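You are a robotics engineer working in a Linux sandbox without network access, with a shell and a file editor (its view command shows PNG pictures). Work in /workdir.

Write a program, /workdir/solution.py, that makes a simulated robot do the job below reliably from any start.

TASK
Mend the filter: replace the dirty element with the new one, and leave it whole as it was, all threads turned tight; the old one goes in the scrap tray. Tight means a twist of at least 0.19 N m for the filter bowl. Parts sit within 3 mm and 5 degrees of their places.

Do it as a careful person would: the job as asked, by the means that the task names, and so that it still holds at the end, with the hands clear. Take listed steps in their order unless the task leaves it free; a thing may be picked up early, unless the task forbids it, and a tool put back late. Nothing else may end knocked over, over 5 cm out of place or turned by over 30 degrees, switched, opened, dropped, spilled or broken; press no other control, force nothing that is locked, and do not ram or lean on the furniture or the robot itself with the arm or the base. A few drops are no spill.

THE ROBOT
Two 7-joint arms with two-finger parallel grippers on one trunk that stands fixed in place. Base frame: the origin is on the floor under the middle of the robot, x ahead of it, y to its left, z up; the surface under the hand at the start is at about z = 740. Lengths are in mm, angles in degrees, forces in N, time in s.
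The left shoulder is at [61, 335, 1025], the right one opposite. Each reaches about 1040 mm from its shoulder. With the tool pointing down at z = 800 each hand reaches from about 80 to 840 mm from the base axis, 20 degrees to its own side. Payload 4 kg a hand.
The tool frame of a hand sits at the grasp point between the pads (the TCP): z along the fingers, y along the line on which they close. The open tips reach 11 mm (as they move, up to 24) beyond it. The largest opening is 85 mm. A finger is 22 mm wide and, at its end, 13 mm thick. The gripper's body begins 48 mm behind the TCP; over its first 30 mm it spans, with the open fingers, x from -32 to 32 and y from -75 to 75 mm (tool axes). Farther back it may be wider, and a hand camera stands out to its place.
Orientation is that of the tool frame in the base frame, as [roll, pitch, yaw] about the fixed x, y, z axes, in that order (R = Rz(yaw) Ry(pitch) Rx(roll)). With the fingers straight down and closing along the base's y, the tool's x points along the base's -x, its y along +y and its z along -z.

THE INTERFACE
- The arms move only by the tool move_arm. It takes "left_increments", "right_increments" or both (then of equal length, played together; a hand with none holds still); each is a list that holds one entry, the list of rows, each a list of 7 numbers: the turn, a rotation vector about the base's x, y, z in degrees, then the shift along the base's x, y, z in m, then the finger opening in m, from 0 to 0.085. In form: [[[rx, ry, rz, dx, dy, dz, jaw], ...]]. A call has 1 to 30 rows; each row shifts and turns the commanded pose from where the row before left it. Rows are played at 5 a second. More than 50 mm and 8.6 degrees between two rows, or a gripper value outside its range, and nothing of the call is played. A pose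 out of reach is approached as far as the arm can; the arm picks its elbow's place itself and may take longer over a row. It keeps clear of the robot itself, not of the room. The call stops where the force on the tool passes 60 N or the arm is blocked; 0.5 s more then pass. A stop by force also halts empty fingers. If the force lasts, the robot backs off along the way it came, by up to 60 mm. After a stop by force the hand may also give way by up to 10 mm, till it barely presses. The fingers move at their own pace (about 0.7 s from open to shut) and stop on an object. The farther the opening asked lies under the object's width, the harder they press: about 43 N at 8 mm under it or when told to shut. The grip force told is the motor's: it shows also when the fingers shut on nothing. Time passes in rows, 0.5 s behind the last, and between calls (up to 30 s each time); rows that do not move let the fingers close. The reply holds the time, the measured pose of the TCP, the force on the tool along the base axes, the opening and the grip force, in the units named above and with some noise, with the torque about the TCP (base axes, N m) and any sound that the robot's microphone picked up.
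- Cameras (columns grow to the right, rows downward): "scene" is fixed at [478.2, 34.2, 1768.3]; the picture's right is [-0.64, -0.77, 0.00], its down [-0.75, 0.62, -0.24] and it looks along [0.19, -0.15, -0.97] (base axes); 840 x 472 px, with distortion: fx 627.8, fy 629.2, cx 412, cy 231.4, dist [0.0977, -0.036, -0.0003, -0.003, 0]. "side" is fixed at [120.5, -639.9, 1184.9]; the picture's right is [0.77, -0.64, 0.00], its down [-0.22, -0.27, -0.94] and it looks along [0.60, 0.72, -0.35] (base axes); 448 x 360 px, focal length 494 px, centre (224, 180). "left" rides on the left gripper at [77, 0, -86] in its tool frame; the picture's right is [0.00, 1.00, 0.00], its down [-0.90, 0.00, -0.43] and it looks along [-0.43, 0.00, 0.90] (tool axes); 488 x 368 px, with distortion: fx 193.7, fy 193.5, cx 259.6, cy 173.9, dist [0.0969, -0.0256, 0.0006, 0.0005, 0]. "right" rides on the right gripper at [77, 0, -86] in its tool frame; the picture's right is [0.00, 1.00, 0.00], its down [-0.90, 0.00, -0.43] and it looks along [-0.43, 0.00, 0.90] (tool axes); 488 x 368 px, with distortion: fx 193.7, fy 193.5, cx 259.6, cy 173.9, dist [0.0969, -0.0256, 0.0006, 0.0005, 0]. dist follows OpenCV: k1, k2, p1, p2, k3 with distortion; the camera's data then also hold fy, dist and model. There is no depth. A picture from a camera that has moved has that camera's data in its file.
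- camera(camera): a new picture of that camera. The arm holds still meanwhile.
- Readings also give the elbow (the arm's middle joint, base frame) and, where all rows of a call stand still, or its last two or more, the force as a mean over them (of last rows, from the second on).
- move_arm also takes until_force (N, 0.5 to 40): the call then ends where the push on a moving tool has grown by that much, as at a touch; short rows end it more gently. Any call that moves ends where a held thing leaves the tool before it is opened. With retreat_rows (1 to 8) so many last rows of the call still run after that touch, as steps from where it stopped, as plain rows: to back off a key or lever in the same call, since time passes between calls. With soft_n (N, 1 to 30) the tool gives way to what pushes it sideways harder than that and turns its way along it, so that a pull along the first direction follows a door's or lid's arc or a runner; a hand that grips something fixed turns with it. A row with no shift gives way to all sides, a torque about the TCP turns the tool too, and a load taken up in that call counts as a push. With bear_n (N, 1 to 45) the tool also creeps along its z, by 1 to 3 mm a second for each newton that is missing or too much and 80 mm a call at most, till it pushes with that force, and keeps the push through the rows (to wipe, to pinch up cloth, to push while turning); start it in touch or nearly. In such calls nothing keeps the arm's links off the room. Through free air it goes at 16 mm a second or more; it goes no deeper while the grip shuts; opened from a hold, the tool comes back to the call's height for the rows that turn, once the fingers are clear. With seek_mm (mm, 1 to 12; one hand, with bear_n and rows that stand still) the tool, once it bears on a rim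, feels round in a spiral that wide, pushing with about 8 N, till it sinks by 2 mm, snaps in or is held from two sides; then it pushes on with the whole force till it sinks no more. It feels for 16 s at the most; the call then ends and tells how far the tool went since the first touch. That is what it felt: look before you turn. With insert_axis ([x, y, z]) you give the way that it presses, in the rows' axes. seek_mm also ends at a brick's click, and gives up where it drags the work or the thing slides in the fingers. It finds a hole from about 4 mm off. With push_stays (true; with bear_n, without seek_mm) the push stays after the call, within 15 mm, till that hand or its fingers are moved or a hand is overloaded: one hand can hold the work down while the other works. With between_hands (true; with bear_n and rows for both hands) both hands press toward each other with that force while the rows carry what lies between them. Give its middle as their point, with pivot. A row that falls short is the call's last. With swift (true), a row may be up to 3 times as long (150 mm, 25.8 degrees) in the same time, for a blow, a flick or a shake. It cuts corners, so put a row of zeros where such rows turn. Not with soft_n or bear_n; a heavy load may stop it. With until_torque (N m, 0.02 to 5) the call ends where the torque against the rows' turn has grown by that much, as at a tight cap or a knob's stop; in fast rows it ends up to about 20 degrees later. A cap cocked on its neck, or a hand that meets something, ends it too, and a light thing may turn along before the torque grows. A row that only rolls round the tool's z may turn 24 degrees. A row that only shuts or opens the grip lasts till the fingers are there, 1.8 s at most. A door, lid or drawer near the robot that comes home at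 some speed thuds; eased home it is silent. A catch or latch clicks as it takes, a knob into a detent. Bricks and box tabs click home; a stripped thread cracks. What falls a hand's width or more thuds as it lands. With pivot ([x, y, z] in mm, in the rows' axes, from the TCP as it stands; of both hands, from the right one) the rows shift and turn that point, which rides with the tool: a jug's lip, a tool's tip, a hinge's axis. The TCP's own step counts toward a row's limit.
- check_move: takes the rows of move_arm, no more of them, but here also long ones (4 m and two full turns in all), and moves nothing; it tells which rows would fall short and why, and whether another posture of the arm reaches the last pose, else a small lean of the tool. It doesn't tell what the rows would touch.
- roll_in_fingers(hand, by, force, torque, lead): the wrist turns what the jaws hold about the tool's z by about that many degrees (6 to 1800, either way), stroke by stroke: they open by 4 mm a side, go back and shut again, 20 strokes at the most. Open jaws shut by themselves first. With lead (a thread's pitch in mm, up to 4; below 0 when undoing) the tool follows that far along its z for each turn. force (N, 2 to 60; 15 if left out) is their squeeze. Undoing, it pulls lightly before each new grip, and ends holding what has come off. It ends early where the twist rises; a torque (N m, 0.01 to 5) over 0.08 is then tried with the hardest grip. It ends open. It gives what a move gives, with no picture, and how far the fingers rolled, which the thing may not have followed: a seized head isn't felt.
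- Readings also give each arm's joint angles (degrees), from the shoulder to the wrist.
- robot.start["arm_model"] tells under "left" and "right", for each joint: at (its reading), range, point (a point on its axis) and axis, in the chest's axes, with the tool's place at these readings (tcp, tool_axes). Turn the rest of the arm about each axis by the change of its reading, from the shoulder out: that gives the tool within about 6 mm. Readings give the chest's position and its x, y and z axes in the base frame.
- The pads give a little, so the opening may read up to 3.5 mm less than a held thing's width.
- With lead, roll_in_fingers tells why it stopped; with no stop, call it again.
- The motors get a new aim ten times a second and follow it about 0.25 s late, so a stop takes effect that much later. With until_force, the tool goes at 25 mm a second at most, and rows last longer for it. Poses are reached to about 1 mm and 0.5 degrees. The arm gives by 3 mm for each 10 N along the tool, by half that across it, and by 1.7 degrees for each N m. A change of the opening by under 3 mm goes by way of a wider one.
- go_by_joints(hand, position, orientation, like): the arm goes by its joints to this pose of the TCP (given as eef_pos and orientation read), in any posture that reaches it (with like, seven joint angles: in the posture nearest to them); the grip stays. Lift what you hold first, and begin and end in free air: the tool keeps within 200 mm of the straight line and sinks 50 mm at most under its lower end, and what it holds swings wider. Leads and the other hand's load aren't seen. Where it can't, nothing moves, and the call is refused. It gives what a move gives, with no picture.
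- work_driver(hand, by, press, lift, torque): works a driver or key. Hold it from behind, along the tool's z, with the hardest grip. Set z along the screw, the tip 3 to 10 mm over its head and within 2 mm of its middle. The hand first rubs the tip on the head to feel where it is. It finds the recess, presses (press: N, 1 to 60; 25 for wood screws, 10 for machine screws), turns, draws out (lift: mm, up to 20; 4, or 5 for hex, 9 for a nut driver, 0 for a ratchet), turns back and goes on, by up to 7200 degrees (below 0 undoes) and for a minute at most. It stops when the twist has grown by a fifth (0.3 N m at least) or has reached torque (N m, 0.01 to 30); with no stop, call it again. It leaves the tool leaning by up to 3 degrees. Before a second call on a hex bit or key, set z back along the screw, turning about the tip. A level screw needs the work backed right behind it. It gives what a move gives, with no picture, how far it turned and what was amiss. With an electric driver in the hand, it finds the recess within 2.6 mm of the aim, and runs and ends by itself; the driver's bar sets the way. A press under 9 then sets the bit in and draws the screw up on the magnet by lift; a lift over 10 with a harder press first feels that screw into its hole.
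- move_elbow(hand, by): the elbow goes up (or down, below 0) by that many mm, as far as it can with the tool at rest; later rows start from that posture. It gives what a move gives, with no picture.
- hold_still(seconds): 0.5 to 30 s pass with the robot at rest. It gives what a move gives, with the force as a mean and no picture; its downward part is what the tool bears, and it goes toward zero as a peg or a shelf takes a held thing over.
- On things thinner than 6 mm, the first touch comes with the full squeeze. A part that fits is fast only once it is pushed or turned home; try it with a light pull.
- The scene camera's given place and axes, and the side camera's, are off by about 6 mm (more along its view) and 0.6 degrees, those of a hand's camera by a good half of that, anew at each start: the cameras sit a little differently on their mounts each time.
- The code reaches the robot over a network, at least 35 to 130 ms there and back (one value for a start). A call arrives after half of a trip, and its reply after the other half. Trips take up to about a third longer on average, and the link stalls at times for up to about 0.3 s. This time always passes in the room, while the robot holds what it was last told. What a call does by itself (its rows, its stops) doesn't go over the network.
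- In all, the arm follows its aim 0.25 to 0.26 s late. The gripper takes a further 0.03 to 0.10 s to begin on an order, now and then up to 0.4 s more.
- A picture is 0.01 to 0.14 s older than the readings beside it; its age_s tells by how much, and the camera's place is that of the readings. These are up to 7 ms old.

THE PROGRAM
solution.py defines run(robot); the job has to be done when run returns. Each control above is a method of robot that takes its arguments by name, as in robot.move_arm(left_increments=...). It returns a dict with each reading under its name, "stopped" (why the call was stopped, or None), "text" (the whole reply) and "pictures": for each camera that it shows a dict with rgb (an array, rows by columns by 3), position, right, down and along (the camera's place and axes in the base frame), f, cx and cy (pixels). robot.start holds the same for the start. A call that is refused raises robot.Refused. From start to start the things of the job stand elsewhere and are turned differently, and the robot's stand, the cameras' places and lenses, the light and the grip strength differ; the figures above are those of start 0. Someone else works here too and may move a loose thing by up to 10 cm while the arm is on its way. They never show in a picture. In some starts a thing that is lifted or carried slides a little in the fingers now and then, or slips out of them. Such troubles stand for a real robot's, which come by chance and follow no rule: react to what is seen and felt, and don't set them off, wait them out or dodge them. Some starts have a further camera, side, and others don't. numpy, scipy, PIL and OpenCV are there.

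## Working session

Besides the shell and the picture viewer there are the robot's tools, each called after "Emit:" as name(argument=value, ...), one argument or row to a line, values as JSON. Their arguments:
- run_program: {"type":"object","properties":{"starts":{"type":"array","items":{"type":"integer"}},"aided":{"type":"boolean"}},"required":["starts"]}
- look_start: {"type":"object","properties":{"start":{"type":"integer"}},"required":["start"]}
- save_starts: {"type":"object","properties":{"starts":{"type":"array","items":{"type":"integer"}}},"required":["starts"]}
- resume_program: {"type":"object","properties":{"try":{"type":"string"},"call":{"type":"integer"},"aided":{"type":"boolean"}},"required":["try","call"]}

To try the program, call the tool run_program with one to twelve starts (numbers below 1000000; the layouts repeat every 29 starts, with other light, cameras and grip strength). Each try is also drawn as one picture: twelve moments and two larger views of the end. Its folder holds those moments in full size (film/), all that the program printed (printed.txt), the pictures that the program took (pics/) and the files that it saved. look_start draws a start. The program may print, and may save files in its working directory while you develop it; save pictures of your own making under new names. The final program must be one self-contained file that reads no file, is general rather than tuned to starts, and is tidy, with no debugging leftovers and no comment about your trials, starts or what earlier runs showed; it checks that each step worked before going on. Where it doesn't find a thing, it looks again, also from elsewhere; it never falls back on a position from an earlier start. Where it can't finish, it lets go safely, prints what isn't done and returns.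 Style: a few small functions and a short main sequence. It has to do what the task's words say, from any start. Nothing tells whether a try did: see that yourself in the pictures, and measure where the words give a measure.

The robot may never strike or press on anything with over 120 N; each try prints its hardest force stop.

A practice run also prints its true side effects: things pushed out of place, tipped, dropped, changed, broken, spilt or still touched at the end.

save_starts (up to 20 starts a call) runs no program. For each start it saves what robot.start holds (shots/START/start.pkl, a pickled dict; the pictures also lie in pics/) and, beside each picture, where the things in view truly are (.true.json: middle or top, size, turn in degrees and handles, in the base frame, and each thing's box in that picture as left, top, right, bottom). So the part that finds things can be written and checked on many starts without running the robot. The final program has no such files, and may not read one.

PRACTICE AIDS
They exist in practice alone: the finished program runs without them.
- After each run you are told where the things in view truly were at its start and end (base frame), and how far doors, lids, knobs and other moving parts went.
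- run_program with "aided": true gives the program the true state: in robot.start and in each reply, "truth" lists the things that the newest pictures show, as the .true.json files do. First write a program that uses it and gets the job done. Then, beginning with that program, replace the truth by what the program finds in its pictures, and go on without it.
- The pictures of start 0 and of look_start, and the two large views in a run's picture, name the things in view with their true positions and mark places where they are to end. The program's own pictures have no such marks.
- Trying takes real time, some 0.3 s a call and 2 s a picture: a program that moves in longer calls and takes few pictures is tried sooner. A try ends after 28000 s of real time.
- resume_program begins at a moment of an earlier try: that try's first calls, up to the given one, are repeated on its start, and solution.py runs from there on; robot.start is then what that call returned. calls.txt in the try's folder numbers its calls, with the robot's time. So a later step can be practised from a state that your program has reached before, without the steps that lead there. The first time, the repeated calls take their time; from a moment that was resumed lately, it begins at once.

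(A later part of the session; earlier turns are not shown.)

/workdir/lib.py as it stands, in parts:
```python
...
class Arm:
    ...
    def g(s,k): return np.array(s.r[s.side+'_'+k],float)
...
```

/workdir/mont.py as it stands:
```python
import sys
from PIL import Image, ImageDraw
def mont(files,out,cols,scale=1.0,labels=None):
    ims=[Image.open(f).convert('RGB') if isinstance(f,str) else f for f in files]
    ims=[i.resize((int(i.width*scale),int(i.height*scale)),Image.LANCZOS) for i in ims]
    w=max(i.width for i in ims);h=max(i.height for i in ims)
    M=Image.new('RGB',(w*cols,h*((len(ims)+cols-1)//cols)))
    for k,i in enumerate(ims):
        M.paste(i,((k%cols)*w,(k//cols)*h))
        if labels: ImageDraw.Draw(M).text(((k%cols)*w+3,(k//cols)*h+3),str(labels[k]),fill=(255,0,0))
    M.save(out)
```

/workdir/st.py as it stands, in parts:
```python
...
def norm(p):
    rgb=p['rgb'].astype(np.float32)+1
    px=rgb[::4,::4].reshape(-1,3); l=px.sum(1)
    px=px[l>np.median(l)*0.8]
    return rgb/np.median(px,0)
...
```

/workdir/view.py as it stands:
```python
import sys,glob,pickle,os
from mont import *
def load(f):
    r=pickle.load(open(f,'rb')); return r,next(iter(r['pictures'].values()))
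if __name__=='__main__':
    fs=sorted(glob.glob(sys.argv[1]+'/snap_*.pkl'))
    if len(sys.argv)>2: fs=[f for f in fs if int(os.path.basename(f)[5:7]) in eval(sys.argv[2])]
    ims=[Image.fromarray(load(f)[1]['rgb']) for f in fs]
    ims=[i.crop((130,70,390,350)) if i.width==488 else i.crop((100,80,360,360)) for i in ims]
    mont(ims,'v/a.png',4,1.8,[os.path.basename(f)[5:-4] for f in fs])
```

```bash
cd /workdir && grep -ho "strokes [0-9]* turned.*" runs/01[12]*/printed.txt | cut -c1-110; grep -h "left the tool" runs/*/log.txt | cut -c1-260 | head -12; sed -n 8,30p runs/012_start9/log.txt | cut -c1-200; python - <<'E'
import json,glob,numpy as np
for n in range(29):
    t={t['name']:t for f in glob.glob(f'/workdir/shots/{n}/pics/*.true.json') for t in json.load(open(f))['things'] if 'centre' in t}
    c=np.array(t['filter bowl']['centre'][:2]); 
    print(n,c.astype(int),(np.array(t['new element']['centre'][:2])-c).astype(int),end=' ; ')
E
```

```text
strokes 5 turned 1084 0.29 0.31 0.31 0.34 0.44 0.18 0.18 0.55 
strokes 5 turned 1070 0.33 0.36 0.32 0.35 0.97 
strokes 5 turned 1071 0.33 0.30 0.36 0.61 
strokes 5 turned 1068 0.31 0.31 0.32 0.32 0.45 0.33 0.22 0.16 0.42 0.72 
strokes 5 turned 1072 0.32 0.34 0.34 0.52 
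strokes 5 turned 1069 0.32 0.34 0.34 0.34 0.38 0.44 1.06 
strokes 5 turned 1070 0.32 0.32 0.37 0.42 0.50 0.41 0.30 0.16 0.43 0.72 
strokes 5 turned 1072 0.30 0.32 0.31 0.32 0.76 
strokes 5 turned 1070 0.31 0.32 0.34 0.34 0.41 0.85 
strokes 5 turned 1072 0.27 0.34 0.33 0.31 0.51 
strokes 5 turned 1071 0.27 0.37 0.32 0.43 0.36 0.77 
strokes 5 turned 1069 0.33 0.31 0.34 0.30 0.30 0.14 0.59 
strokes 5 turned 1071 0.35 0.33 0.33 0.60 
strokes 5 turned 1069 0.28 0.30 0.35 0.29 0.35 0.15 0.19 0.48 0.77 
strokes 5 turned 1071 0.31 0.32 0.35 0.88 
strokes 5 turned 1069 0.32 0.32 0.31 0.33 0.23 0.12 0.55 
l to    t=38.5 p=[586.4,6.6,831.4] y=18.0 tl=[-0.3,1.0] F=[0.2,-1.5,-0.3] M=[0.12,0.0,0.02] w=0.0 g=23.7 j7=130 el=160 stopped in row 5 (left hand): the held thing left the tool; the commanded pose is now the measured one
l to    t=78.6 p=[649.7,-2.1,838.0] y=20.4 tl=[-2.0,-2.2] F=[-10.6,-8.6,3.0] M=[0.43,-0.25,-0.26] w=3.6 g=10.0 j7=154 el=44 stopped in row 3 (left hand): the held thing left the tool; the commanded pose is now the measured one
r by    t=59.7 p=[420.4,-50.0,879.6] e=[1.4,2.0,51.6] er=0.1 y=-2 F=[0.2,0.2,-0.2] M=[0.02,0.03,0.01] w=0.0 g=20.8 j7=101 el=-282 stopped in row 1 (right hand): the held thing left the tool; the comma
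r by    t=55.7 p=[612.0,-168.3,878.6] e=[1.0,99.7,0.6] er=0.4 y=-23 F=[0.6,-2.1,0.0] M=[0.1,0.03,0.01] w=0.0 g=32.3 j7=107 el=-347 stopped in row 1 (right hand): the held thing left the tool; the comma
r by    t=16.0 p=[521.3,-219.2,879.3] e=[-0.7,0.8,1.3] er=0.2 y=-26 F=[-0.1,0.3,0.6] M=[-0.02,0.0,-0.03] w=0.0 g=34.0 j7=108 el=-352 stopped in row 8 (right hand): the held thing left the tool; the comma
r by    t=20.2 p=[572.3,-132.2,877.1] e=[-0.7,-0.2,49.1] er=0.2 y=-18 F=[0.4,0.2,-0.5] M=[0.01,0.0,0.03] w=0.0 g=18.9 j7=100 el=-359 stopped in row 1 (right hand): the held thing left the tool; the comma
r by    t=55.2 p=[572.5,-167.1,827.1] e=[0.5,-0.1,-0.9] er=0.1 y=-18 F=[0.0,-0.1,-0.7] M=[0.03,-0.02,0.02] w=0.2 g=20.7 j7=99 el=-376 stopped in row 6 (right hand): the held thing left the tool; the comma
r by    t=20.9 p=[585.5,-40.0,831.4] e=[-1.5,3.0,1.4] er=0.3 y=-156 F=[-0.1,0.1,-0.1] M=[-0.01,0.04,0.01] w=68.5 g=0.0 j7=-13 el=-218 
r to    t=24.4 p=[586.5,-41.0,830.8] e=[0.9,-1.0,0.8] er=0.2 y=-246 F=[-0.2,0.0,-0.1] M=[0.02,-0.02,0.0] w=70.4 g=0.0 j7=-90 el=-164 
r by    t=25.9 p=[585.4,-41.4,830.6] e=[-0.2,-1.4,0.6] er=0.1 y=-246 F=[-0.9,-1.2,0.8] M=[0.04,-0.03,0.05] w=52.1 g=24.2 j7=-90 el=-164 
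r by    t=27.3 p=[585.8,-40.3,830.7] e=[0.2,-0.3,0.7] er=0.1 y=-246 F=[-0.4,-0.5,0.1] M=[-0.01,0.02,0.01] w=68.5 g=0.0 j7=-90 el=-161 
r to    t=28.6 p=[585.5,-40.6,830.7] e=[0.5,-0.6,0.7] er=0.1 y=-246 F=[-0.1,-0.0,-0.0] M=[0.02,-0.02,0.02] w=68.5 g=0.0 j7=-90 el=-161 
r by    t=30.0 p=[585.2,-40.9,830.4] e=[0.2,-0.9,0.4] er=0.2 y=-246 F=[0.0,0.0,0.3] M=[0.01,0.01,0.01] w=51.9 g=25.2 j7=-90 el=-160 
r by    t=34.4 p=[584.4,-39.8,831.7] e=[-0.6,0.2,0.5] er=0.3 y=-21 F=[-1.2,2.6,0.1] M=[-0.01,-0.02,-0.04] w=51.9 g=24.4 j7=100 el=-305 
r by    t=35.6 p=[584.5,-39.8,831.7] e=[-0.5,0.2,-8.5] er=0.6 y=-21 F=[-2.2,2.3,-0.1] M=[-0.01,0.02,-0.04] w=51.9 g=24.4 j7=101 el=-306 stopped in row 3 (right hand): the force on the tool changed by 
r by    t=36.8 p=[585.1,-41.3,831.8] e=[0.6,-1.5,0.1] er=0.5 y=-20 F=[-0.5,0.8,0.2] M=[-0.01,0.01,0.01] w=66.2 g=0.0 j7=100 el=-302 
r by    t=40.7 p=[585.6,-40.4,832.3] e=[1.1,-0.6,0.6] er=1.1 y=-245 F=[0.5,0.1,-0.5] M=[-0.01,0.0,-0.01] w=66.2 g=0.1 j7=-66 el=-45 
r to    t=41.9 p=[585.2,-40.7,829.9] e=[0.2,-0.7,-0.1] er=0.8 y=-246 F=[0.2,-0.3,-0.1] M=[-0.01,0.01,-0.02] w=66.2 g=0.1 j7=-66 el=-46 
r by    t=43.4 p=[585.1,-40.8,830.2] e=[0.1,-0.8,0.2] er=0.7 y=-246 F=[-1.7,0.1,0.3] M=[0.08,0.0,-0.01] w=52.1 g=24.6 j7=-66 el=-41 
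r by    t=47.4 p=[584.5,-39.9,831.4] e=[-0.5,0.1,0.1] er=0.4 y=-21 F=[-5.1,2.0,-0.4] M=[0.04,0.16,0.0] w=51.8 g=25.2 j7=100 el=-308 
r by    t=48.6 p=[584.5,-39.9,831.4] e=[-0.5,0.1,-8.9] er=0.3 y=-21 F=[-2.9,1.2,-0.5] M=[-0.05,0.0,0.03] w=51.8 g=24.8 j7=99 el=-309 stopped in row 3 (right hand): the force on the tool changed by as 
r by    t=49.9 p=[585.7,-40.5,831.6] e=[1.2,-0.6,0.2] er=0.6 y=-21 F=[-0.7,0.4,-0.2] M=[-0.01,-0.01,-0.01] w=65.7 g=0.0 j7=99 el=-306 
r by    t=53.7 p=[585.5,-40.2,832.0] e=[1.0,-0.3,0.6] er=1.2 y=-246 F=[0.2,-0.7,0.5] M=[0.0,0.0,0.01] w=65.7 g=0.0 j7=-66 el=-43 
r to    t=55.0 p=[586.5,-40.9,829.6] e=[1.5,-0.9,-0.4] er=0.9 y=-246 F=[-0.1,-0.1,-0.0] M=[0.01,0.01,0.01] w=65.7 g=0.1 j7=-66 el=-41 
r to    t=56.3 p=[585.5,-40.6,829.8] e=[0.5,-0.6,-0.2] er=0.9 y=-246 F=[-0.2,0.0,0.2] M=[0.02,-0.01,-0.02] w=65.7 g=0.1 j7=-66 el=-40 
r by    t=57.7 p=[585.1,-40.6,829.6] e=[0.1,-0.6,-0.4] er=0.9 y=-246 F=[0.2,0.1,-0.0] M=[0.0,0.04,-0.02] w=52.1 g=24.3 j7=-66 el=-42 
r by    t=61.8 p=[584.5,-40.0,831.1] e=[-0.5,0.0,-0.1] er=0.4 y=-21 F=[-2.5,2.1,0.3] M=[0.0,-0.02,-0.07] w=52.1 g=23.9 j7=100 el=-306 
r by    t=63.0 p=[584.5,-40.0,831.1] e=[-0.5,0.0,-9.1] er=0.4 y=-21 F=[-3.4,1.8,-0.8] M=[0.01,0.02,0.02] w=52.1 g=24.3 j7=100 el=-306 stopped in row 3 (right hand): the force on the tool changed by as
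r by    t=64.3 p=[585.6,-40.7,830.8] e=[1.1,-0.7,-0.3] er=0.4 y=-21 F=[-0.4,0.4,-0.1] M=[0.02,-0.02,0.0] w=66.0 g=0.1 j7=100 el=-306 
r by    t=68.2 p=[585.2,-40.2,831.3] e=[0.7,-0.2,0.2] er=1.2 y=-246 F=[-0.4,-0.1,0.1] M=[-0.01,0.01,-0.02] w=66.0 g=0.0 j7=-66 el=-47 
0 [685 -40] [-108 -221] ; 1 [635 -40] [ -67 -105] ; 2 [585 -40] [ 93 -61] ; 3 [535  60] [ 2 85] ; 4 [585 -40] [ 52 -94] ; 5 [585 -40] [-12 -92] ; 6 [585  10] [ -74 -192] ; 7 [585 -40] [-106  -75] ; 8 [535  60] [ 112 -118] ; 9 [585 -40] [ -63 -180] ; 10 [535 -40] [-105 -240] ; 11 [585  10] [-163  -62] ; 12 [685 -40] [ -96 -130] ; 13 [635 -40] [-129 -160] ; 14 [685  10] [-31  77] ; 15 [635  10] [  86 -137] ; 16 [685  10] [  48 -179] ; 17 [535 -40] [-116   83] ; 18 [635  10] [ -87 -303] ; 19 [535 -40] [-93  49] ; 20 [635 -40] [-119 -184] ; 21 [535 -40] [  -3 -198] ; 22 [685 -40] [ -14 -186] ; 23 [585 -40] [  28 -130] ; 24 [485  10] [  40 -110] ; 25 [585  60] [-103   67] ; 26 [585 -40] [-107  -59] ; 27 [585 -40] [ -59 -179] ; 28 [585 -40] [ -15 -195] ; 
```

Create /workdir/core.py:
```python
"""Replace the dirty element of the air filter and screw its bowl back on tight.

Lengths are in mm and angles in degrees, in the base frame unless told otherwise.
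"""
import itertools
from collections import namedtuple

import cv2
import numpy as np
from scipy.optimize import minimize
from scipy.spatial.transform import Rotation

BENCH = 740.0
SEAT = BENCH + 40                    # top of the filter head, where element and bowl sit
TRAVEL = 900.0                       # an empty hand at this height clears all the parts
AHEAD = np.array([600.0, 0, BENCH])  # middle of the bench area that the hands can reach
UP = np.array([0.0, 0.0, 1.0])
STROKE, PITCH = 225, 2.0             # turn of the wrist per stroke; rise of the bowl per turn

Pose = namedtuple("Pose", "foot axis")         # of a round part; the bowl's foot is its mouth
Stance = namedtuple("Stance", "tcp yaw lean")  # of a hand; it leans about its closing line

# A part is a stack of tubes (from, to, radius, bore, look). MARK tubes have the part's
# colour, PLAIN ones do not, and CLEAR ones show whatever lies behind them.
MARK, PLAIN, CLEAR = 1, 2, 3
Part = namedtuple("Part", "name colour length radius grip_height tubes")
NEW = Part("new element", "blue", 62, 15.5, 42,
           ((0, 4, 15.5, 0, MARK), (4, 58, 14.5, 0, PLAIN), (58, 62, 15.5, 0, MARK)))
DIRTY = NEW._replace(name="dirty element")
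BOWL = Part("bowl", "dark", 87, 27, 47,
            ((0, 17, 27, 21.2, MARK), (17, 69, 22, 0, CLEAR), (69.5, 87, 18, 0, MARK)))


class Trouble(Exception):
    """A step did not go as planned."""


# ---------------------------------------------------------------- geometry

def unit(vector):
    return np.asarray(vector, float) / np.linalg.norm(vector)


def ramp(value, zero, one):
    return np.clip((value - zero) / (one - zero), 0, 1).astype(np.float32)


def heading(angle):
    return np.array([np.cos(np.radians(angle)), np.sin(np.radians(angle)), 0.0])


def bearing(vector):
    return np.degrees(np.arctan2(vector[1], vector[0]))


def nearest_turn(angle, to):
    return angle + 360 * round((to - angle) / 360)


def apart(a, b):
    """Level distance between points."""
    return np.linalg.norm((a - b)[..., :2], axis=-1)


def at_height(point, z):
    return np.array([point[0], point[1], z], float)


def box(*spans):
    return np.array(list(itertools.product(*spans)), float)


def middle(part, pose):
    return pose.foot + pose.axis * part.length / 2


def tilt(pose):
    return np.degrees(np.arccos(np.clip(pose.axis[2], -1, 1)))


def tool_axes(yaw, lean):
    """Rotation matrix of a hand whose fingers point down, leaning towards heading(yaw)."""
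    side = heading(yaw + 90)
    fingers = heading(yaw) * np.sin(np.radians(lean)) - UP * np.cos(np.radians(lean))
    return np.column_stack([np.cross(side, fingers), side, fingers])


def turned(rotation_vector):
    return Rotation.from_rotvec(rotation_vector, degrees=True).as_matrix()


def turn_between(a, b):
    return Rotation.from_matrix(b @ a.T).as_rotvec(degrees=True)


# ---------------------------------------------------------------- seeing

class View:
    """A picture sorted into colour masks, against which models of the parts are matched."""

    def __init__(self, picture, around, shift=0, gripper=()):
        self.picture = picture
        self.eye = np.array(picture["position"], float) + shift
        self.axes = np.array([picture[key] for key in ("right", "down", "along")], float)
        rgb = picture["rgb"].astype(np.float32) + 1
        self.unhidden = np.ones(rgb.shape[:2], np.float32)
        for corners in gripper:
            cv2.fillConvexPoly(self.unhidden, cv2.convexHull(self.project(corners).astype(np.int32)), 0)
        bench = self.plan(rgb * self.unhidden[..., None], at_height(around, BENCH), 180)[0].reshape(-1, 3)
        bench = bench[bench.min(1) > np.maximum(0.6 * bench.max(1), 30)]
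        red, green, blue = cv2.split(rgb / np.median(bench if len(bench) else rgb.reshape(-1, 3), axis=0))
        warmth = (red - blue) / (red + blue)
        self.light = np.maximum(np.maximum(red, green), blue)
        black = 0.42 if gripper else 0.55  # black parts look lighter from afar
        self.masks = {"blue": ramp(-warmth, 0.08, 0.19) * ramp(blue, 0.12, 0.2),
                      "dark": ramp(self.light, black + 0.16, black),
                      "brown": ramp(warmth, 0.08, 0.2),
                      "yellow": ramp(warmth, 0.25, 0.4) * ramp(red, 0.4, 0.6)}

    def project(self, points):
        lens = self.picture
        local = (points - self.eye) @ self.axes.T
        xy = local[..., :2] / np.maximum(local[..., 2:], 10)
        r2 = np.minimum((xy ** 2).sum(-1, keepdims=True), 3)
        xy = xy * (1 + lens["dist"][0] * r2 + lens["dist"][1] * r2 ** 2)
        return xy * [lens["f"], lens["fy"]] + [lens["cx"], lens["cy"]]

    def plan(self, image, centre, span):
        """The image as it falls on the level square round centre, 2 mm a cell, and the cells."""
        steps = np.arange(-span, span + 1, 2.0)
        cells = centre + np.stack(np.meshgrid(steps, steps, [0], indexing="ij"), -1)[:, :, 0]
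        return cv2.remap(image, self.project(cells).astype(np.float32), None, cv2.INTER_LINEAR), cells

    def draw(self, part, pose):
        """The window that the part fills, the share of each look per pixel, and its near margin."""
        across = unit(np.cross(pose.axis, [0.31, 0.57, 0.07]))
        angles = np.radians(np.arange(0, 360, 15))[:, None]
        ring = np.cos(angles) * across + np.sin(angles) * np.cross(pose.axis, across)
        tubes = np.array(part.tubes, float)
        rims = self.project(pose.foot + tubes[:, None, :2, None, None] * pose.axis
                            + tubes[:, 2:4, None, None, None] * ring)
        margin = 0.55 * part.radius * self.picture["f"] / np.linalg.norm(middle(part, pose) - self.eye)
        size = np.array(self.light.shape[::-1])
        low = np.clip(rims.min((0, 1, 2, 3)) - margin, 0, size - 2).astype(int)
        high = np.clip(rims.max((0, 1, 2, 3)) + margin + 2, low + 2, size).astype(int)
        rims = np.round(16 * (3 * (rims - low) + 1)).astype(np.int32)
        drawing = np.zeros(3 * (high - low)[::-1], np.uint8)
        level = (self.eye - pose.foot) @ pose.axis
        depth = np.maximum(tubes[:, 0] - level, level - tubes[:, 1]) + 1000 * (tubes[:, 4] == CLEAR)
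        for i in np.argsort(-depth):
            cv2.fillConvexPoly(drawing, cv2.convexHull(rims[i, 0].reshape(-1, 2)), int(tubes[i, 4]), shift=4)
            if tubes[i, 3]:
                area, bore = cv2.intersectConvexConvex(*(cv2.convexHull(r).astype(np.float32) for r in rims[i, 1]))
                if area > 0:
                    cv2.fillConvexPoly(drawing, bore.astype(np.int32), CLEAR, shift=4)
        shares = {look: cv2.resize(np.float32(drawing == look), tuple(high - low), interpolation=cv2.INTER_AREA)
                  for look in (MARK, PLAIN, CLEAR)}
        gap = cv2.distanceTransform(np.uint8(drawing[1::3, 1::3] == 0), cv2.DIST_L2, 3)
        return np.s_[low[1]:high[1], low[0]:high[0]], shares, ramp(gap, margin, margin / 2)

    def match(self, part, pose, held=False):
        """Overlap, from 0 to 1, of the part's marks in this pose with what is seen."""
        window, shares, near = self.draw(part, pose)
        seen, mark = self.masks[part.colour][window], shares[MARK]
        weight = self.unhidden[window] if part.colour == "dark" else 1
        stray = np.maximum(seen - mark, 0) * near * (1 - shares[CLEAR] * (0.5 if held else 1))
        expected = max((mark * weight).sum(), 0.5 * mark.sum(), 20)
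        return (np.minimum(seen, mark) * weight).sum() / (expected + (stray * weight).sum())

    def fit(self, part, pose_at, unknowns, rounds=1, held=False):
        """Best (match, pose) among the poses pose_at(x) for x near zero."""
        x = np.zeros(unknowns)
        for _ in range(rounds):
            simplex = x + 4 * np.eye(unknowns + 1, unknowns)
            best = minimize(lambda x: -self.match(part, pose_at(x), held), x, method="Nelder-Mead",
                            options={"initial_simplex": simplex, "xatol": 0.15, "fatol": 1})
            x = best.x
        return -best.fun, pose_at(x)

    def search(self, part, around, span, support):
        """(match, pose) of the part standing and lying on the support at each blob of its colour."""
        image, cells = self.plan(self.masks[part.colour] * self.unhidden, at_height(around, support + 40), span)
        blobs = cv2.GaussianBlur(image, (0, 0), 4.5) - cv2.GaussianBlur(image, (0, 0), 13)
        peaks = (blobs == cv2.dilate(blobs, np.ones((11, 11)))) & (blobs > 0.04)
        top = np.mean(part.tubes[-1][:2])
        for peak in cells[peaks][np.argsort(-blobs[peaks])][:14]:
            ray = (peak - self.eye) / (peak - self.eye)[2]
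            yield self.fit(part, lambda x: Pose(peak + ray * (top - 40) + [*x, -top], UP), 2)

            def lying(x, angle):
                axis = heading(angle + 2 * x[2])
                return Pose(peak + ray * (part.radius - 40) + [*x[:2], 0] - top * axis, axis)
            angle = max(range(0, 360, 20), key=lambda a: self.match(part, lying([0, 0, 0], a)))
            yield self.fit(part, lambda x: lying(x, angle), 3)

    def kinship(self, part, pose):
        """How well the pleats' colour suits this element, from 0 to 1; a half if they are hidden."""
        if part is BOWL:
            return 1
        window, shares, _ = self.draw(part, pose)
        brown = ((self.masks["brown"][window] * shares[PLAIN]).sum() + 3) / (shares[PLAIN].sum() + 6)
        return brown if part is DIRTY else 1 - brown

    def filter_seat(self):
        """Foot of the bowl that stands between two brass fittings, or None."""
        seat, best = None, 0.6
        for score, pose in self.search(BOWL, AHEAD, 350, SEAT):
            brass, cells = self.plan(self.masks["yellow"], pose.foot - 20 * UP, 64)
            brass = cv2.blur(brass, (5, 5))
            opposed = np.minimum(brass, brass[::-1, ::-1])[apart(cells, pose.foot) > 44].max()
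            if score > best and tilt(pose) < 1 and opposed > 0.15:
                seat, best = pose.foot, score
        return seat

    def tray_outline(self, around):
        """Points round the rim of the yellow tray, or None."""
        yellow, cells = self.plan(self.masks["yellow"], at_height(around, BENCH + 35), 400)
        yellow = cv2.morphologyEx(np.uint8(yellow > 0.5), cv2.MORPH_OPEN, np.ones((7, 7)))
        outlines = cv2.findContours(yellow, cv2.RETR_EXTERNAL, cv2.CHAIN_APPROX_SIMPLE)[0]
        if not outlines or max(map(cv2.contourArea, outlines)) < 1500:
            return None
        columns, rows = cv2.convexHull(max(outlines, key=cv2.contourArea))[:, 0].T
        return np.float32(cells[rows, columns, :2])

    def bare_bench(self, around):
        """Cells of the bench beside a point, and their distance from any edge or thing."""
        light, cells = self.plan(self.light, at_height(around, BENCH), 380)
        contrast = cv2.morphologyEx(cv2.GaussianBlur(light, (0, 0), 1.2), cv2.MORPH_GRADIENT, np.ones((3, 3)))
        room = 2 * cv2.distanceTransform(np.uint8((contrast < 0.07) & (abs(light - 1) < 0.4)), cv2.DIST_L2, 5)
        cells, room = cells[::5, ::5], room[::5, ::5]
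        beside = (abs(cells[..., 0] - around[0] + 40) <= 60) & (apart(cells, around) < 280)
        return cells[beside], room[beside]


# ---------------------------------------------------------------- moving

class Arm:
    """One arm. Its twist is the yaw counted from the way it reaches out, towards its own side."""

    def __init__(self, robot, side):
        self.robot, self.side, self.reply = robot, side, robot.start
        self.sign = 1 if side == "left" else -1
        self.shoulder = np.array([61.0, 335.0 * self.sign, 1025.0])
        self.jaw = 85
        self.grip = None  # pose of the held part, in tool axes
        self.camera_shift = np.zeros(3)
        self.parked = False
        self.aim, self.aim_axes = self.tcp, self.axes

    def read(self, name):
        return np.array(self.reply[f"{self.side}_{name}"], float)

    @property
    def tcp(self):
        return self.read("eef_pos")

    @property
    def axes(self):
        return Rotation.from_euler("xyz", self.read("orientation"), degrees=True).as_matrix()

    @property
    def yaw(self):
        """Yaw with its whole turns, as the wrist is wound."""
        wound = self.yaw_for(self.tcp, 180 - self.read("joint angles")[6])
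        return nearest_turn(bearing(self.aim_axes[:, 1]) - 90, wound)

    @property
    def lean(self):
        fingers = self.aim_axes[:, 2]
        return np.degrees(np.arctan2(fingers @ heading(self.yaw), -fingers[2]))

    @property
    def held(self):
        return Pose(self.tcp + self.axes @ self.grip.foot, self.axes @ self.grip.axis)

    def yaw_for(self, point, twist):
        return bearing(point - self.shoulder) + self.sign * twist

    def play(self, turns, shift, rests, **options):
        """Play one row per turn, sharing out the shift; returns why it stopped early, if it did."""
        rows = [[*turn, *(shift / len(turns) / 1000), self.jaw / 1000] for turn in turns]
        rows += [[0] * 6 + [self.jaw / 1000]] * rests
        self.parked = False
        for first in range(0, len(rows), 30):
            chunk = np.array(rows[first:first + 30], float)
            self.reply = self.robot.move_arm(**{f"{self.side}_increments": [chunk.tolist()]}, **options)
            stopped = self.reply["stopped"] or ""
            for row in chunk:
                self.aim, self.aim_axes = self.aim + 1000 * row[3:6], turned(row[:3]) @ self.aim_axes
            if stopped or "bear_n" in options:
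                self.aim, self.aim_axes = self.tcp, self.axes
            if self.grip is not None and self.read("grip_width") < 20:
                self.grip = None
                raise Trouble("the part slipped out of the fingers")
            if stopped:
                return stopped
        return None

    def move(self, rise=0.0, turn=0.0, step=25.0, turn_step=22.5, rests=1, **options):
        """Rise and turn about the fingers (anticlockwise from above) from where the hand is."""
        count = int(max(1, np.ceil(abs(rise) / step), np.ceil(abs(turn) / turn_step)))
        return self.play([-self.aim_axes[:, 2] * turn / count] * count, rise * UP, rests, **options)

    def feel(self, rise, force=4):
        """Rise or sink slowly; true if something was met on the way."""
        return bool(self.move(rise, step=4, rests=0, until_force=force))

    def set_jaw(self, opening):
        self.jaw = opening
        self.move()

    def go(self, stance, step=40.0, within=2.5):
        """Go straight to the stance, correcting until the readings agree with it."""
        for _ in range(5):
            start, end = np.array([self.yaw, self.lean]), np.array([stance.yaw, stance.lean])
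            shift = stance.tcp - self.aim
            count = int(max(1, np.ceil(np.linalg.norm(shift) / step), np.ceil(np.linalg.norm(end - start) / 7.5)))
            way = [self.aim_axes] + [tool_axes(*angles) for angles in np.linspace(start, end, count + 1)[1:]]
            if turn_between(way[0], way[1]) @ turn_between(way[0], way[1]) > 8.5 ** 2:
                way[1:1] = [turned(turn_between(*way[:2]) * k / 6) @ way[0] for k in range(1, 6)]
            stopped = self.play([turn_between(a, b) for a, b in zip(way, way[1:])], shift, 2)
            if stopped and "left the tool" not in stopped:
                raise Trouble(stopped)
            miss = self.tcp - stance.tcp
            askew = np.linalg.norm(turn_between(self.axes, way[-1])) > 1.2
            if np.linalg.norm(miss[:2]) < within and abs(miss[2]) < 2.5 and not askew:
                return
            if not stopped:
                self.aim = self.aim + miss * (1 if np.linalg.norm(miss) > 2.5 else 0.5)
                self.aim_axes = self.axes if askew else self.aim_axes
        if np.linalg.norm(miss) > 4:
            raise Trouble("the hand cannot get there")

    def travel(self, stance):
        """Bring the empty hand to the stance, above all the parts."""
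        if apart(self.tcp, stance.tcp) > 15 or abs(self.yaw - stance.yaw) > 15:
            if self.tcp[2] < TRAVEL - 10:
                self.move(TRAVEL - self.tcp[2])
            if stance.tcp[2] < TRAVEL - 10:
                self.go(stance._replace(tcp=at_height(stance.tcp, TRAVEL)), within=6)
        self.go(stance, step=40 if stance.tcp[2] > TRAVEL - 10 else 20)

    def park(self):
        if not self.parked:
            place = np.array([270.0, 300.0 * self.sign, 1080.0])
            self.travel(Stance(place, self.yaw_for(place, 80), 0))
            self.parked = True

    def let_go(self):
        """Set down whatever is held, open the fingers and back off upwards."""
        if self.grip is not None:
            self.grip = None
            self.feel(BENCH + 20 - self.tcp[2])
        self.release()

    def release(self):
        self.grip = None
        self.set_jaw(min(85, max(55, self.read("grip_width") + 24)))
        if self.tcp[2] < TRAVEL:
            self.move(min(90, TRAVEL - self.tcp[2]))
        self.set_jaw(85)

    def view(self):
        half = self.read("grip_width") / 2
        gripper = [box((-20, 20), (-45, 45), (-75, -54))]
        for side in (1, -1):
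            gripper += [box((-12, 12), side * np.array([half - 1, half + 17]), (-20, 26 - half ** 2 / 150)),
                        box((-19, 19), side * np.array([half + 4, 80]), (-60, -12))]
        picture = self.robot.camera(camera=self.side)["pictures"][self.side]
        return View(picture, self.tcp, self.axes @ self.camera_shift,
                    [self.tcp + corners @ self.axes.T for corners in gripper])

    def watch(self, part):
        """Look how the held part sits in the fingers now; returns the view."""
        view, before, axes = self.view(), self.held, self.axes
        pinch = before.foot + part.grip_height * before.axis

        def slid(x, drop, swing):
            axis = turned(axes[:, 1] * (swing + 1.5 * x[3])) @ before.axis
            return Pose(pinch + axes @ (x[:3] * [1, 0.3, 1]) - drop * UP - part.grip_height * axis, axis)
        guess = max(itertools.product(range(0, 48, 4), (0, -15, 15, -30, 30)),
                    key=lambda g: view.match(part, slid(np.zeros(4), *g), True) - 0.003 * abs(g[1]))
        score, pose = view.fit(part, lambda x: slid(x, *guess), 4, rounds=2, held=True)
        if score < 0.5:
            raise Trouble(f"the {part.name} is not seen in the fingers")
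        self.grip = Pose(axes.T @ (pose.foot - self.tcp), axes.T @ pose.axis)
        return view

    def stances(self, grip, pose):
        """The stances in which a part held in this grip has this pose."""
        lean = np.degrees(np.arctan2(-grip.axis[0], -grip.axis[2]))
        if tilt(pose) < 12:
            options = [(self.yaw_for(pose.foot, twist), lean) for twist in range(35, 300, 15)]
        else:
            options = [(nearest_turn(bearing(way * pose.axis), self.yaw_for(pose.foot, 180)), lean - way * tilt(pose))
                       for way in (1, -1)]
        return [Stance(pose.foot - tool_axes(yaw, lean) @ grip.foot, yaw, lean) for yaw, lean in options]

    def strain(self, stance):
        """How far the stance, at travel height and at its own, lies outside the arm's easy range."""
        axes, worst = tool_axes(stance.yaw, stance.lean), 0
        for tcp in (stance.tcp, at_height(stance.tcp, TRAVEL + 3)):
            wrist = tcp - 310 * axes[:, 2] - self.shoulder
            reach, out = np.linalg.norm(wrist), heading(bearing(wrist))
            elbow = np.arccos(np.clip((314 ** 2 + reach ** 2 - 421 ** 2) / (628 * reach), -1, 1))
            pitch = np.arcsin(wrist[2] / reach) - elbow
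            forearm, under = np.cos(pitch) * out + np.sin(pitch) * UP, np.sin(pitch) * out - np.cos(pitch) * UP
            hinge = np.cross(forearm, axes[:, 2])
            twist = self.sign * np.degrees(np.arctan2(-hinge @ axes[:, 0], hinge @ axes[:, 1])) * -1
            twist = nearest_turn(twist, self.sign * (stance.yaw - self.yaw_for(tcp, 0)))
            worst = max(worst, reach - 724, 380 - reach, abs(twist - 180) - 152, self.sign * wrist[1] - 20,
                        100 * (0.15 - under @ axes[:, 2]), 100 * (-0.35 - forearm @ axes[:, 2]))
        return worst


# ---------------------------------------------------------------- the job

class Job:
    def __init__(self, robot):
        self.robot = robot
        self.arms = [Arm(robot, "left"), Arm(robot, "right")]
        self.arm = self.arms[0]  # the arm at work
        self.turner = None       # the arm that turns the bowl
        self.seat = self.tray = self.bench = None
        self.poses = {}          # where each part was last seen

    def use(self, arm):
        for other in self.arms:
            if other is not arm:
                other.park()
        self.arm = arm
        return arm

    def overviews(self):
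        """Views of the bench: from the scene camera, then from each hand, then from the scene again."""
        for arm, y in ((None, 0), (self.arms[1], -100), (self.arms[0], 150), (self.arms[1], -320), (None, 0)):
            if arm:
                place = np.array([450.0, y, 1020.0])
                self.use(arm).travel(Stance(place, arm.yaw_for(place, 45), 15))
                yield arm.view()
            else:
                for parked in self.arms:
                    parked.park()
                yield View(self.robot.camera(camera="scene")["pictures"]["scene"], AHEAD)

    # ------------------------------------------------------------ finding

    def survey(self):
        """Find the filter, the tray, the new element and the bare bench."""
        for view in self.overviews():
            if self.seat is None:
                self.seat = view.filter_seat()
            if self.seat is not None:
                self.bench = self.bench or view.bare_bench(self.seat)
                self.tray_floor(view)
                self.poses[NEW] = self.poses.get(NEW) or self.spot(view, NEW, self.seat, 420)
                if self.tray is not None and self.poses[NEW]:
                    self.poses[BOWL] = self.poses[DIRTY] = Pose(self.seat, UP)
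                    return
        raise Trouble("the filter, the tray and the new element are not all in sight")

    def spot(self, view, part, around, span):
        """The part's pose in this view, on the filter or near the given point, or None."""
        found = [f for f in view.search(part, around, span, BENCH)
                 if apart(middle(part, f[1]), self.seat) > 55 and -230 < f[1].foot[0] - self.seat[0] < 190]
        found += [view.fit(part, lambda x: Pose(self.seat + rise * UP + x, UP), 3, rounds=2) for rise in (0, 25)]
        found = [(score * ramp(view.kinship(part, pose), 0.1, 0.55), pose) for score, pose in found]
        score, pose = max(found, key=lambda f: f[0])

        def propped(x):
            axis = turned(2 * x[3] * across + 2 * x[4] * np.cross(pose.axis, across)) @ pose.axis
            return Pose(middle(part, pose) + x[:3] - axis * part.length / 2, axis)
        if 0.3 < score < 0.75 and view.unhidden.min() == 0:
            across = unit(np.cross(pose.axis, [0.31, 0.57, 0.07]))
            free_score, free_pose = view.fit(part, propped, 5, rounds=4)
            if free_score > score + 0.1 and view.kinship(part, free_pose) > 0.5:
                score, pose = free_score, free_pose
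        return pose if score > 0.55 else None

    def find(self, part):
        """Where the part was last seen, else where it shows in the overviews."""
        if not self.poses[part]:
            sightings = (self.spot(view, part, self.seat, 420) for view in self.overviews())
            self.poses[part] = next(filter(None, sightings), None)
        if not self.poses[part]:
            raise Trouble(f"the {part.name} is not in sight")
        return self.poses[part]

    def look_again(self, part, around):
        self.poses[part] = self.spot(self.arm.view(), part, around, 170)
        return self.poses[part]

    # ------------------------------------------------------------ places

    def on_seat(self, view=None):
        return Pose(self.seat, UP)

    def tray_floor(self, view=None):
        """Middle of the tray's floor, as it shows in the view or else as last seen."""
        outline = view and view.tray_outline(self.seat)
        if outline is not None:
            self.tray = outline
        return self.tray is not None and Pose(at_height(cv2.minAreaRect(self.tray)[0], BENCH + 4), UP)

    def obstacles(self, but):
        """(middle, radius, top) of upright cylinders round the filter, the tray and the other parts."""
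        things = [(self.seat, 64, SEAT), (self.seat, 22, SEAT + 10), (self.seat, 7, SEAT + 29),
                  (self.tray_floor().foot, 90, BENCH + 35)]
        for part, pose in self.poses.items():
            if part is not but and pose:
                half = part.length / 2 * abs(pose.axis[2])
                radius = part.radius + (part.length / 2 - half) / 2
                things.append((middle(part, pose), radius, middle(part, pose)[2] + max(half, part.radius)))
        return things

    def free_place(self, part, view=None):
        """A place to stand the part: beside the filter, in reach and with room all round."""
        if view and part is not NEW and self.poses[NEW]:
            self.poses[NEW] = self.spot(view, NEW, self.poses[NEW].foot, 130) or self.poses[NEW]
        cells, room = self.bench
        for centre, radius, _ in self.obstacles(part):
            room = np.minimum(room, apart(cells, centre) - radius)
        too_far = np.maximum(apart(cells, self.turner.shoulder) - 690, 0)
        return Pose(cells[np.argmax(np.minimum(room, 120) - 0.2 * apart(cells, self.seat) - 3 * too_far)], UP)

    # ------------------------------------------------------------ choosing a grip

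    def best_stance(self, arm, part, grip, pose):
        """(cost, stance) of the easiest and roomiest way to hold the part in this grip at this pose."""
        half = part.radius + 9
        hand = np.vstack([box((-11, 11), (-half - 13, -half, half, half + 13), (22,)),
                          box((-19, 19), (-half - 33, half + 33), (-20,)),
                          box((-32, 32), (-75, 0, 75), (-48,)), box((100,), (-22, 22), (-75,)),
                          box((-48, 48), (-30, 30), (-110, -150, -190, -230))])
        things = [thing for thing in self.obstacles(part) if thing[1] != 90 or apart(thing[0], pose.foot) > 50]

        def cost(stance):
            points = stance.tcp + hand @ tool_axes(stance.yaw, stance.lean).T
            gap = min(np.maximum(apart(points, centre) - radius, points[:, 2] - top).min()
                      for centre, radius, top in things)
            return (3 * arm.strain(stance) + 2 * max(0, 8 - gap) + 10 * max(0, BENCH + 1 - points[:, 2].min())
                    + 0.2 * max(0, points[:, 0].max() - self.seat[0] - 100)
                    + 0.1 * abs(stance.lean) + 0.005 * abs(stance.yaw - arm.yaw))
        return min(((cost(stance), stance) for stance in arm.stances(grip, pose)), key=lambda c: c[0])

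    def plan(self, part, pose, goals, arms):
        """The (arm, grip, stance, goal) that best takes the part from its pose to one of the goals."""
        lying = tilt(pose) > 40
        flipped = Pose(pose.foot + part.length * pose.axis, -pose.axis)
        leans = (-90, -75, -65, -55, 30, 90) if lying else (0, 15, 25, 35, -15, -25)
        plans = []
        for arm, lean, start in itertools.product(arms, leans, [pose, flipped][:1 + (lying and part is not BOWL)]):
            axis = tool_axes(0, lean).T @ UP
            grip = Pose(-part.grip_height * axis + [0, 0, 28 - part.radius if lying else 0], axis)
            cost, stance = self.best_stance(arm, part, grip, start)
            for rank, goal in enumerate(goals):
                total = cost + self.best_stance(arm, part, grip, goal)[0] + 40 * rank + (arm is not self.arm)
                plans.append((total, (arm, grip, stance, goal)))
        return min(plans, key=lambda p: p[0])[1]

    # ------------------------------------------------------------ handling

    def hover(self, arm, part, pose, stance):
        top = max(pose.foot[2], pose.foot[2] + part.length * pose.axis[2], BENCH + 60)
        arm.jaw = 85
        self.use(arm).travel(stance._replace(tcp=at_height(stance.tcp, top + 45)))

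    def pick(self, arm, part, grip, stance):
        arm.jaw = 2 * part.radius + 18
        arm.go(stance._replace(tcp=at_height(stance.tcp, arm.tcp[2])), within=1.5)
        if arm.feel(stance.tcp[2] - arm.tcp[2]) and arm.tcp[2] > stance.tcp[2] + 3:
            raise Trouble(f"the fingers met something above the {part.name}")
        arm.set_jaw(0)
        if abs(arm.read("grip_width") - 2 * part.radius + 1) > 5:
            raise Trouble(f"the fingers missed the {part.name}")
        arm.grip = grip
        if arm.feel(8, force=12):
            raise Trouble(f"the {part.name} does not lift")

    def put(self, arm, part, place):
        """Lift the held part clear, carry it to place(view), lower it by touch and let go."""
        clear = max(top for _, _, top in self.obstacles(part)) + 14
        for _ in range(3):
            arm.move(max(0, clear + part.grip_height - arm.tcp[2], clear - arm.held.foot[2]), step=15, rests=2)
            view = arm.watch(part)
            if arm.grip.foot @ -arm.grip.axis > part.grip_height + 22:
                raise Trouble(f"the {part.name} hangs by its tip")
            if arm.held.foot[2] > clear - 4:
                break
        goal = place(view)
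        for _ in range(4):
            stance = self.best_stance(arm, part, arm.grip, goal)[1]
            arm.go(stance._replace(tcp=stance.tcp + (clear - goal.foot[2]) * UP), step=30, within=1)
            goal = place(arm.watch(part))
            if apart(arm.held.foot, goal.foot) < (1.5 if goal.foot[2] == SEAT else 15):
                break
        if not arm.feel(goal.foot[2] - arm.held.foot[2] - 10):
            raise Trouble(f"nothing bears the {part.name}")
        if part is NEW and goal.foot[2] == SEAT and arm.held.foot[2] > SEAT + 15:
            arm.watch(part)
            if arm.held.foot[2] > SEAT + 15:
                arm.move(rests=3, bear_n=8, seek_mm=7, insert_axis=[0, 0, -1])
        arm.release()

    def shift(self, part, place, done):
        """Look at the part from close by and, unless it is done with, move it one step towards place."""
        for _ in range(5):
            guess = self.find(part)
            goals = self.goals(part, guess, place)
            arm, _, stance, _ = self.plan(part, guess, goals, self.arms)
            self.hover(arm, part, guess, stance)
            pose = self.look_again(part, guess.foot)
            if pose and np.linalg.norm(middle(part, pose) - middle(part, guess)) < 12 and abs(pose.axis @ guess.axis) > 0.97:
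                break
        else:
            raise Trouble(f"the {part.name} is not found at rest")
        if not done(pose):
            arm, grip, stance, goal = self.plan(part, pose, goals, [arm])
            self.pick(arm, part, grip, stance)
            self.put(arm, part, place if tilt(pose) < 40 else lambda view: goal)

    def goals(self, part, pose, place):
        """A standing part goes to its place; a fallen one is stood up, or else first laid handier."""
        if tilt(pose) < 40:
            return [place()]
        stand = self.free_place(part)
        across = heading(self.turner.yaw_for(stand.foot, 90))
        return [stand, Pose(stand.foot + part.radius * UP - part.length / 2 * across, across)]

    def bring(self, part, place, done):
        """Get the part to place until done(pose) is seen to hold, whatever slips or is moved."""
        why = f"the {part.name} does not stay in its place"
        for _ in range(12):
            try:
                pose = self.find(part)
                if part is BOWL and place != self.on_seat and apart(pose.foot, self.seat) < 6:
                    self.unscrew()
                    self.put(self.turner, BOWL, place)
                else:
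                    self.shift(part, place, done)
            except Trouble as trouble:
                why = trouble
                self.arm.let_go()
            pose = self.look_again(part, self.arm.tcp)
            if pose and done(pose):
                return
        raise Trouble(why)

    # ------------------------------------------------------------ the thread

    def stroke_ends(self):
        return sorted(self.turner.yaw_for(self.seat, twist) for twist in (50, 50 + STROKE))

    def grasp_bowl(self, yaw):
        """Shut the fingers on the bowl where it stands on the filter."""
        arm = self.use(self.turner)
        stance = Stance(self.seat + (BOWL.grip_height + 4) * UP, yaw, 0)
        if arm.tcp[2] > stance.tcp[2] + 15:
            arm.jaw = 75
            arm.travel(stance._replace(tcp=at_height(self.seat, TRAVEL)))
            if arm.feel(stance.tcp[2] - arm.tcp[2]):
                raise Trouble("the fingers met something above the bowl")
        else:
            arm.set_jaw(68)
            arm.move(turn=yaw - arm.yaw, rests=0)
        arm.go(stance, within=1)
        arm.set_jaw(0)
        if abs(arm.read("grip_width") - 51) > 5:
            raise Trouble("the fingers missed the bowl")
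        return arm

    def find_axis(self):
        """Feel the filter's axis by gripping the bowl crosswise, and set both hand cameras by it."""
        self.turner = min(self.arms, key=lambda arm: apart(arm.shoulder, self.seat))
        sightings = []
        for arm in sorted(self.arms, key=lambda arm: arm is self.turner):
            self.hover(arm, BOWL, self.on_seat(), self.plan(BOWL, self.on_seat(), [self.on_seat()], [arm])[2])
            view = arm.view()
            score, pose = view.fit(BOWL, lambda x: Pose(self.seat + [*(2 * x), 0], UP), 2, rounds=2)
            self.seat = pose.foot
            score, pose = view.fit(BOWL, lambda x: Pose(self.seat + x, UP), 3, rounds=2)
            if score < 0.65:
                raise Trouble("the bowl is not seen from close by")
            sightings.append((arm, arm.axes, pose.foot))
        for attempt in range(6):
            arm = self.grasp_bowl(self.stroke_ends()[0] + 90 * (1 - attempt % 2))
            error = (arm.tcp - self.seat) @ arm.axes[:, 1]
            self.seat = at_height(self.seat + error * arm.axes[:, 1], SEAT)
            if attempt % 2 and max(abs(error), abs(last)) < 2.5:
                break
            last = error
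        for arm, axes, seen in sightings:
            arm.camera_shift = axes.T @ (self.seat - seen)
        self.poses[BOWL] = self.poses[DIRTY] = self.on_seat()

    def unscrew(self):
        """Turn the bowl anticlockwise until a light pull lifts it; ends holding it."""
        for _ in range(9):
            arm = self.grasp_bowl(self.stroke_ends()[0])
            if arm.move(PITCH * STROKE / 360, STROKE):
                raise Trouble("the bowl does not turn")
            height = arm.tcp[2]
            arm.feel(9, force=6)
            if arm.tcp[2] > height + 5:
                arm.grip = Pose(np.array([0.0, 0.0, BOWL.grip_height]), -UP)
                return
        raise Trouble("the bowl does not come off")

    def screw_down(self):
        """Turn the bowl clockwise until it stops, then tighten; true if it went far and is tight."""
        start = self.stroke_ends()[1]
        self.grasp_bowl(start - 90)
        angle = 0
        for stroke in range(9):
            arm = self.grasp_bowl(start)
            if stroke == 0:
                arm.feel(-8)
                arm.move(-1.5, rests=0)
            stopped = arm.move(-PITCH * STROKE / 360, -STROKE, turn_step=15, rests=0, until_torque=0.2)
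            angle += start - arm.yaw
            if stopped:
                break
        torque = 0
        while angle > 720 and torque < 0.5 and start - arm.yaw < STROKE + 15:
            arm.move(turn=-3, turn_step=1.5, rests=2)
            torque = max(torque, arm.read("moment")[2])
        arm.release()
        pose = self.look_again(BOWL, self.seat)
        return torque > 0.28 and pose and np.linalg.norm(pose.foot - self.seat) < 5

    # ------------------------------------------------------------ the steps

    def take_bowl_off(self):
        self.bring(BOWL, lambda view=None: self.free_place(BOWL, view),
                   lambda pose: tilt(pose) < 12 and pose.foot[2] < BENCH + 8 and apart(pose.foot, self.seat) > 90
                   and apart(pose.foot, self.tray_floor().foot) > 80)

    def scrap_dirty_element(self):
        def in_tray(pose):
            centre = middle(DIRTY, pose)
            return cv2.pointPolygonTest(self.tray, tuple(centre[:2]), True) > 15 and centre[2] < BENCH + 43
        self.bring(DIRTY, self.tray_floor, in_tray)

    def seat_new_element(self):
        self.bring(NEW, self.on_seat, lambda pose: tilt(pose) < 12 and np.linalg.norm(pose.foot - self.seat) < 7)

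    def put_bowl_on(self):
        for _ in range(3):
            self.bring(BOWL, self.on_seat, lambda pose: tilt(pose) < 12 and apart(pose.foot, self.seat) < 6
                       and pose.foot[2] < SEAT + 18)
            if self.screw_down():
                return
            self.take_bowl_off()
        raise Trouble("the bowl does not screw down tight")

    def clear_hands(self):
        for arm in self.arms:
            if not arm.parked:
                arm.let_go()
                arm.park()


def run(robot):
    job = Job(robot)
    steps = [job.survey, job.find_axis, job.take_bowl_off, job.scrap_dirty_element,
             job.seat_new_element, job.put_bowl_on, job.clear_hands]
    while steps:
        try:
            steps[0]()
            steps.pop(0)
        except (Trouble, robot.Refused) as trouble:
            print(f"Not done: {', '.join(step.__name__.replace('_', ' ') for step in steps[:-1] or steps)} ({trouble})")
            steps = steps[1:][-1:]
```

```text
New file created successfully at /workdir/core.py
```

```bash
cd /workdir && cat > dbg.py <<'E'


# ======== practice wrapper
import pickle, time, traceback, zlib
_LOG=open('log.txt','w',buffering=1)
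def _log(*a): print(*a,file=_LOG)
def _f(x):
    if isinstance(x,Pose): return f"[{' '.join('%.1f'%v for v in x.foot)} t{tilt(x):.0f} h{bearing(x.axis):.0f}]"
    if isinstance(x,Stance): return f"<{' '.join('%.0f'%v for v in x.tcp)} y{x.yaw:.0f} l{x.lean:.0f}>"
    if isinstance(x,Part): return x.name
    if isinstance(x,Arm): return x.side
    if isinstance(x,tuple): return '('+' '.join(_f(v) for v in x)+')'
    if isinstance(x,(float,np.floating)): return '%.2f'%x
    if x is None or isinstance(x,(bool,np.bool_,int)): return str(x)
    return ''
_S=dict(n=0,pics=0,truth={},clock=0,job=None,drops=0,forced=0)
_NAMES={'bowl':'filter bowl'}
def _tr(part):
    t=_S['truth'].get(_NAMES.get(part.name,part.name)); return t and (np.array(t['centre']),t['tilt'])
class _Robot:
    def __init__(s,robot): s.r=robot; s.start=robot.start; s.Refused=robot.Refused
    def camera(s,camera):
        r=s.r.camera(camera=camera); _S['n']+=1; _S['pics']+=1
        if 'truth' in r: _S['truth']={t['name']:t for t in r['truth'] if 'centre' in t}
        j=_S['job']; arm=[a for a in j.arms if a.side==camera]
        r2=dict(r); r2['state']=dict(seat=j.seat,shift=arm and arm[0].camera_shift,reply=arm and {k:v for k,v in arm[0].reply.items() if k!='pictures'})
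        if SAVE: pickle.dump(r2,open(f"snap_{_S['pics']:02d}_{camera}_x.pkl",'wb'))
        _log(f"#{_S['n']} pic {_S['pics']} {camera}"); return r
    def move_arm(s,**k):
        h='left' if 'left_increments' in k else 'right'
        k=_sabotage(s,h,k)
        r=s.r.move_arm(**k); _S['n']+=1; _S['clock']=r['clock']
        _log(f"#{_S['n']} {h[0]} t={r['clock']} n={len(k[h+'_increments'][0])} p={r[h+'_eef_pos']} F={r[h+'_contact_force']} Mz={r[h+'_moment'][2]} w={r[h+'_grip_width']} j={[round(v) for v in r[h+'_joint angles'][3:]]} el={r[h+'_elbow'][1]:.0f} {(r['stopped'] or '')[:75]}".replace(', ',','))
        _S['el']=max(_S.get('el',0),r['left_elbow'][1])
        return r
def _sabotage(s,h,k): return k
SAVE=True
def _wrap(cls,name,show=False):
    f=getattr(cls,name)
    def g(self,*a,**k):
        t=time.process_time()
        try: r=f(self,*a,**k)
        except Trouble as e:
            if not hasattr(e,'seen'): e.seen=1; _log('!! TROUBLE',name,e); print(f"#{_S['n']} T:{str(e)[:60]}",end='; ')
            raise
        x=''
        if name=='spot' and _tr(a[1]): c,tl=_tr(a[1]); x=f" TRUE {c} t{tl}"+(f" err {(middle(a[1],r)-c).round(1)}" if r else '')
        if name=='watch':
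            x=_f(self.held)+f" depth {self.grip.foot@-self.grip.axis:.1f}"
            if _tr(a[0]): c,tl=_tr(a[0]); x+=f" TRUE t{tl} err {(middle(a[0],self.held)-c).round(1)}"
        _log('  >',name,*[_f(v) for v in a],'->',_f(r),x,'cpu %.1f'%(time.process_time()-t))
        return r
    setattr(cls,name,g)
for _n in 'spot plan pick put unscrew screw_down find_axis free_place survey find shift grasp_bowl'.split(): _wrap(Job,_n)
for _n in ['watch']: _wrap(Arm,_n)
_init=Job.__init__
def _i(self,robot): _init(self,robot); _S['job']=self
Job.__init__=_i
_run=run
def run(robot):
    try: _run(_Robot(robot))
    except Exception: print(traceback.format_exc()[-900:])
    print(f"calls {_S['n']} pics {_S['pics']} t {_S['clock']} el {_S['el']:.0f} cpu {time.process_time():.0f}")
E
cat > mk.sh <<'E'
#!/bin/bash
cat core.py "$@" > solution.py
E
cat > tp.py <<'E'
from core import *
import pickle,glob,time
from view import load
class Rb: pass
# check the twist model against logged joint angles
for n in (0,3,5,16,22,25):
    rb=Rb(); rb.start=pickle.load(open(f'shots/{n}/start.pkl','rb'))
    for side in ('left','right'):
        a=Arm(rb,side); print(n,side,'yaw %.0f lean %.0f j7 %.0f'%(a.yaw,a.lean,a.read('joint angles')[6]),end=' | ')
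    print()
for side in ('left','right'):
  a=Arm(rb,side); p=np.array([585,0,830.])
  print(side,[(tw,round(a.strain(Stance(p,a.yaw_for(p,tw),0)))) for tw in (0,20,35,90,180,300,340)],[(tw,round(a.strain(Stance(p,a.yaw_for(p,tw),25)))) for tw in (0,20,35,50,90,180,300,340)],[(tw,round(a.strain(Stance(p,a.yaw_for(p,tw),-65)))) for tw in (35,65,90,120,150,180,210,240,270,300)])
E
python tp.py
```

```text
0 left yaw 0 lean 0 j7 145 | 0 right yaw -0 lean 0 j7 139 | 
3 left yaw 360 lean -0 j7 -160 | 3 right yaw 0 lean 0 j7 136 | 
5 left yaw 0 lean -0 j7 150 | 5 right yaw 0 lean -0 j7 143 | 
16 left yaw 0 lean 0 j7 145 | 16 right yaw -360 lean -0 j7 -137 | 
22 left yaw 0 lean -0 j7 142 | 22 right yaw -360 lean 0 j7 -134 | 
25 left yaw 360 lean 0 j7 -156 | 25 right yaw -0 lean 0 j7 141 | 
left [(0, 28), (20, 48), (35, 63), (90, 118), (180, 0), (300, 88), (340, 48)] [(0, 28), (20, 76), (35, 97), (50, 112), (90, 0), (180, 46), (300, 120), (340, 76)] [(35, 146), (65, 97), (90, 85), (120, 71), (150, 64), (180, 105), (210, 64), (240, 71), (270, 85), (300, 94)]
right [(0, 28), (20, 48), (35, 63), (90, 118), (180, 0), (300, 88), (340, 48)] [(0, 28), (20, 76), (35, 97), (50, 112), (90, 0), (180, 46), (300, 120), (340, 76)] [(35, 146), (65, 97), (90, 85), (120, 71), (150, 64), (180, 105), (210, 64), (240, 71), (270, 85), (300, 94)]
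```

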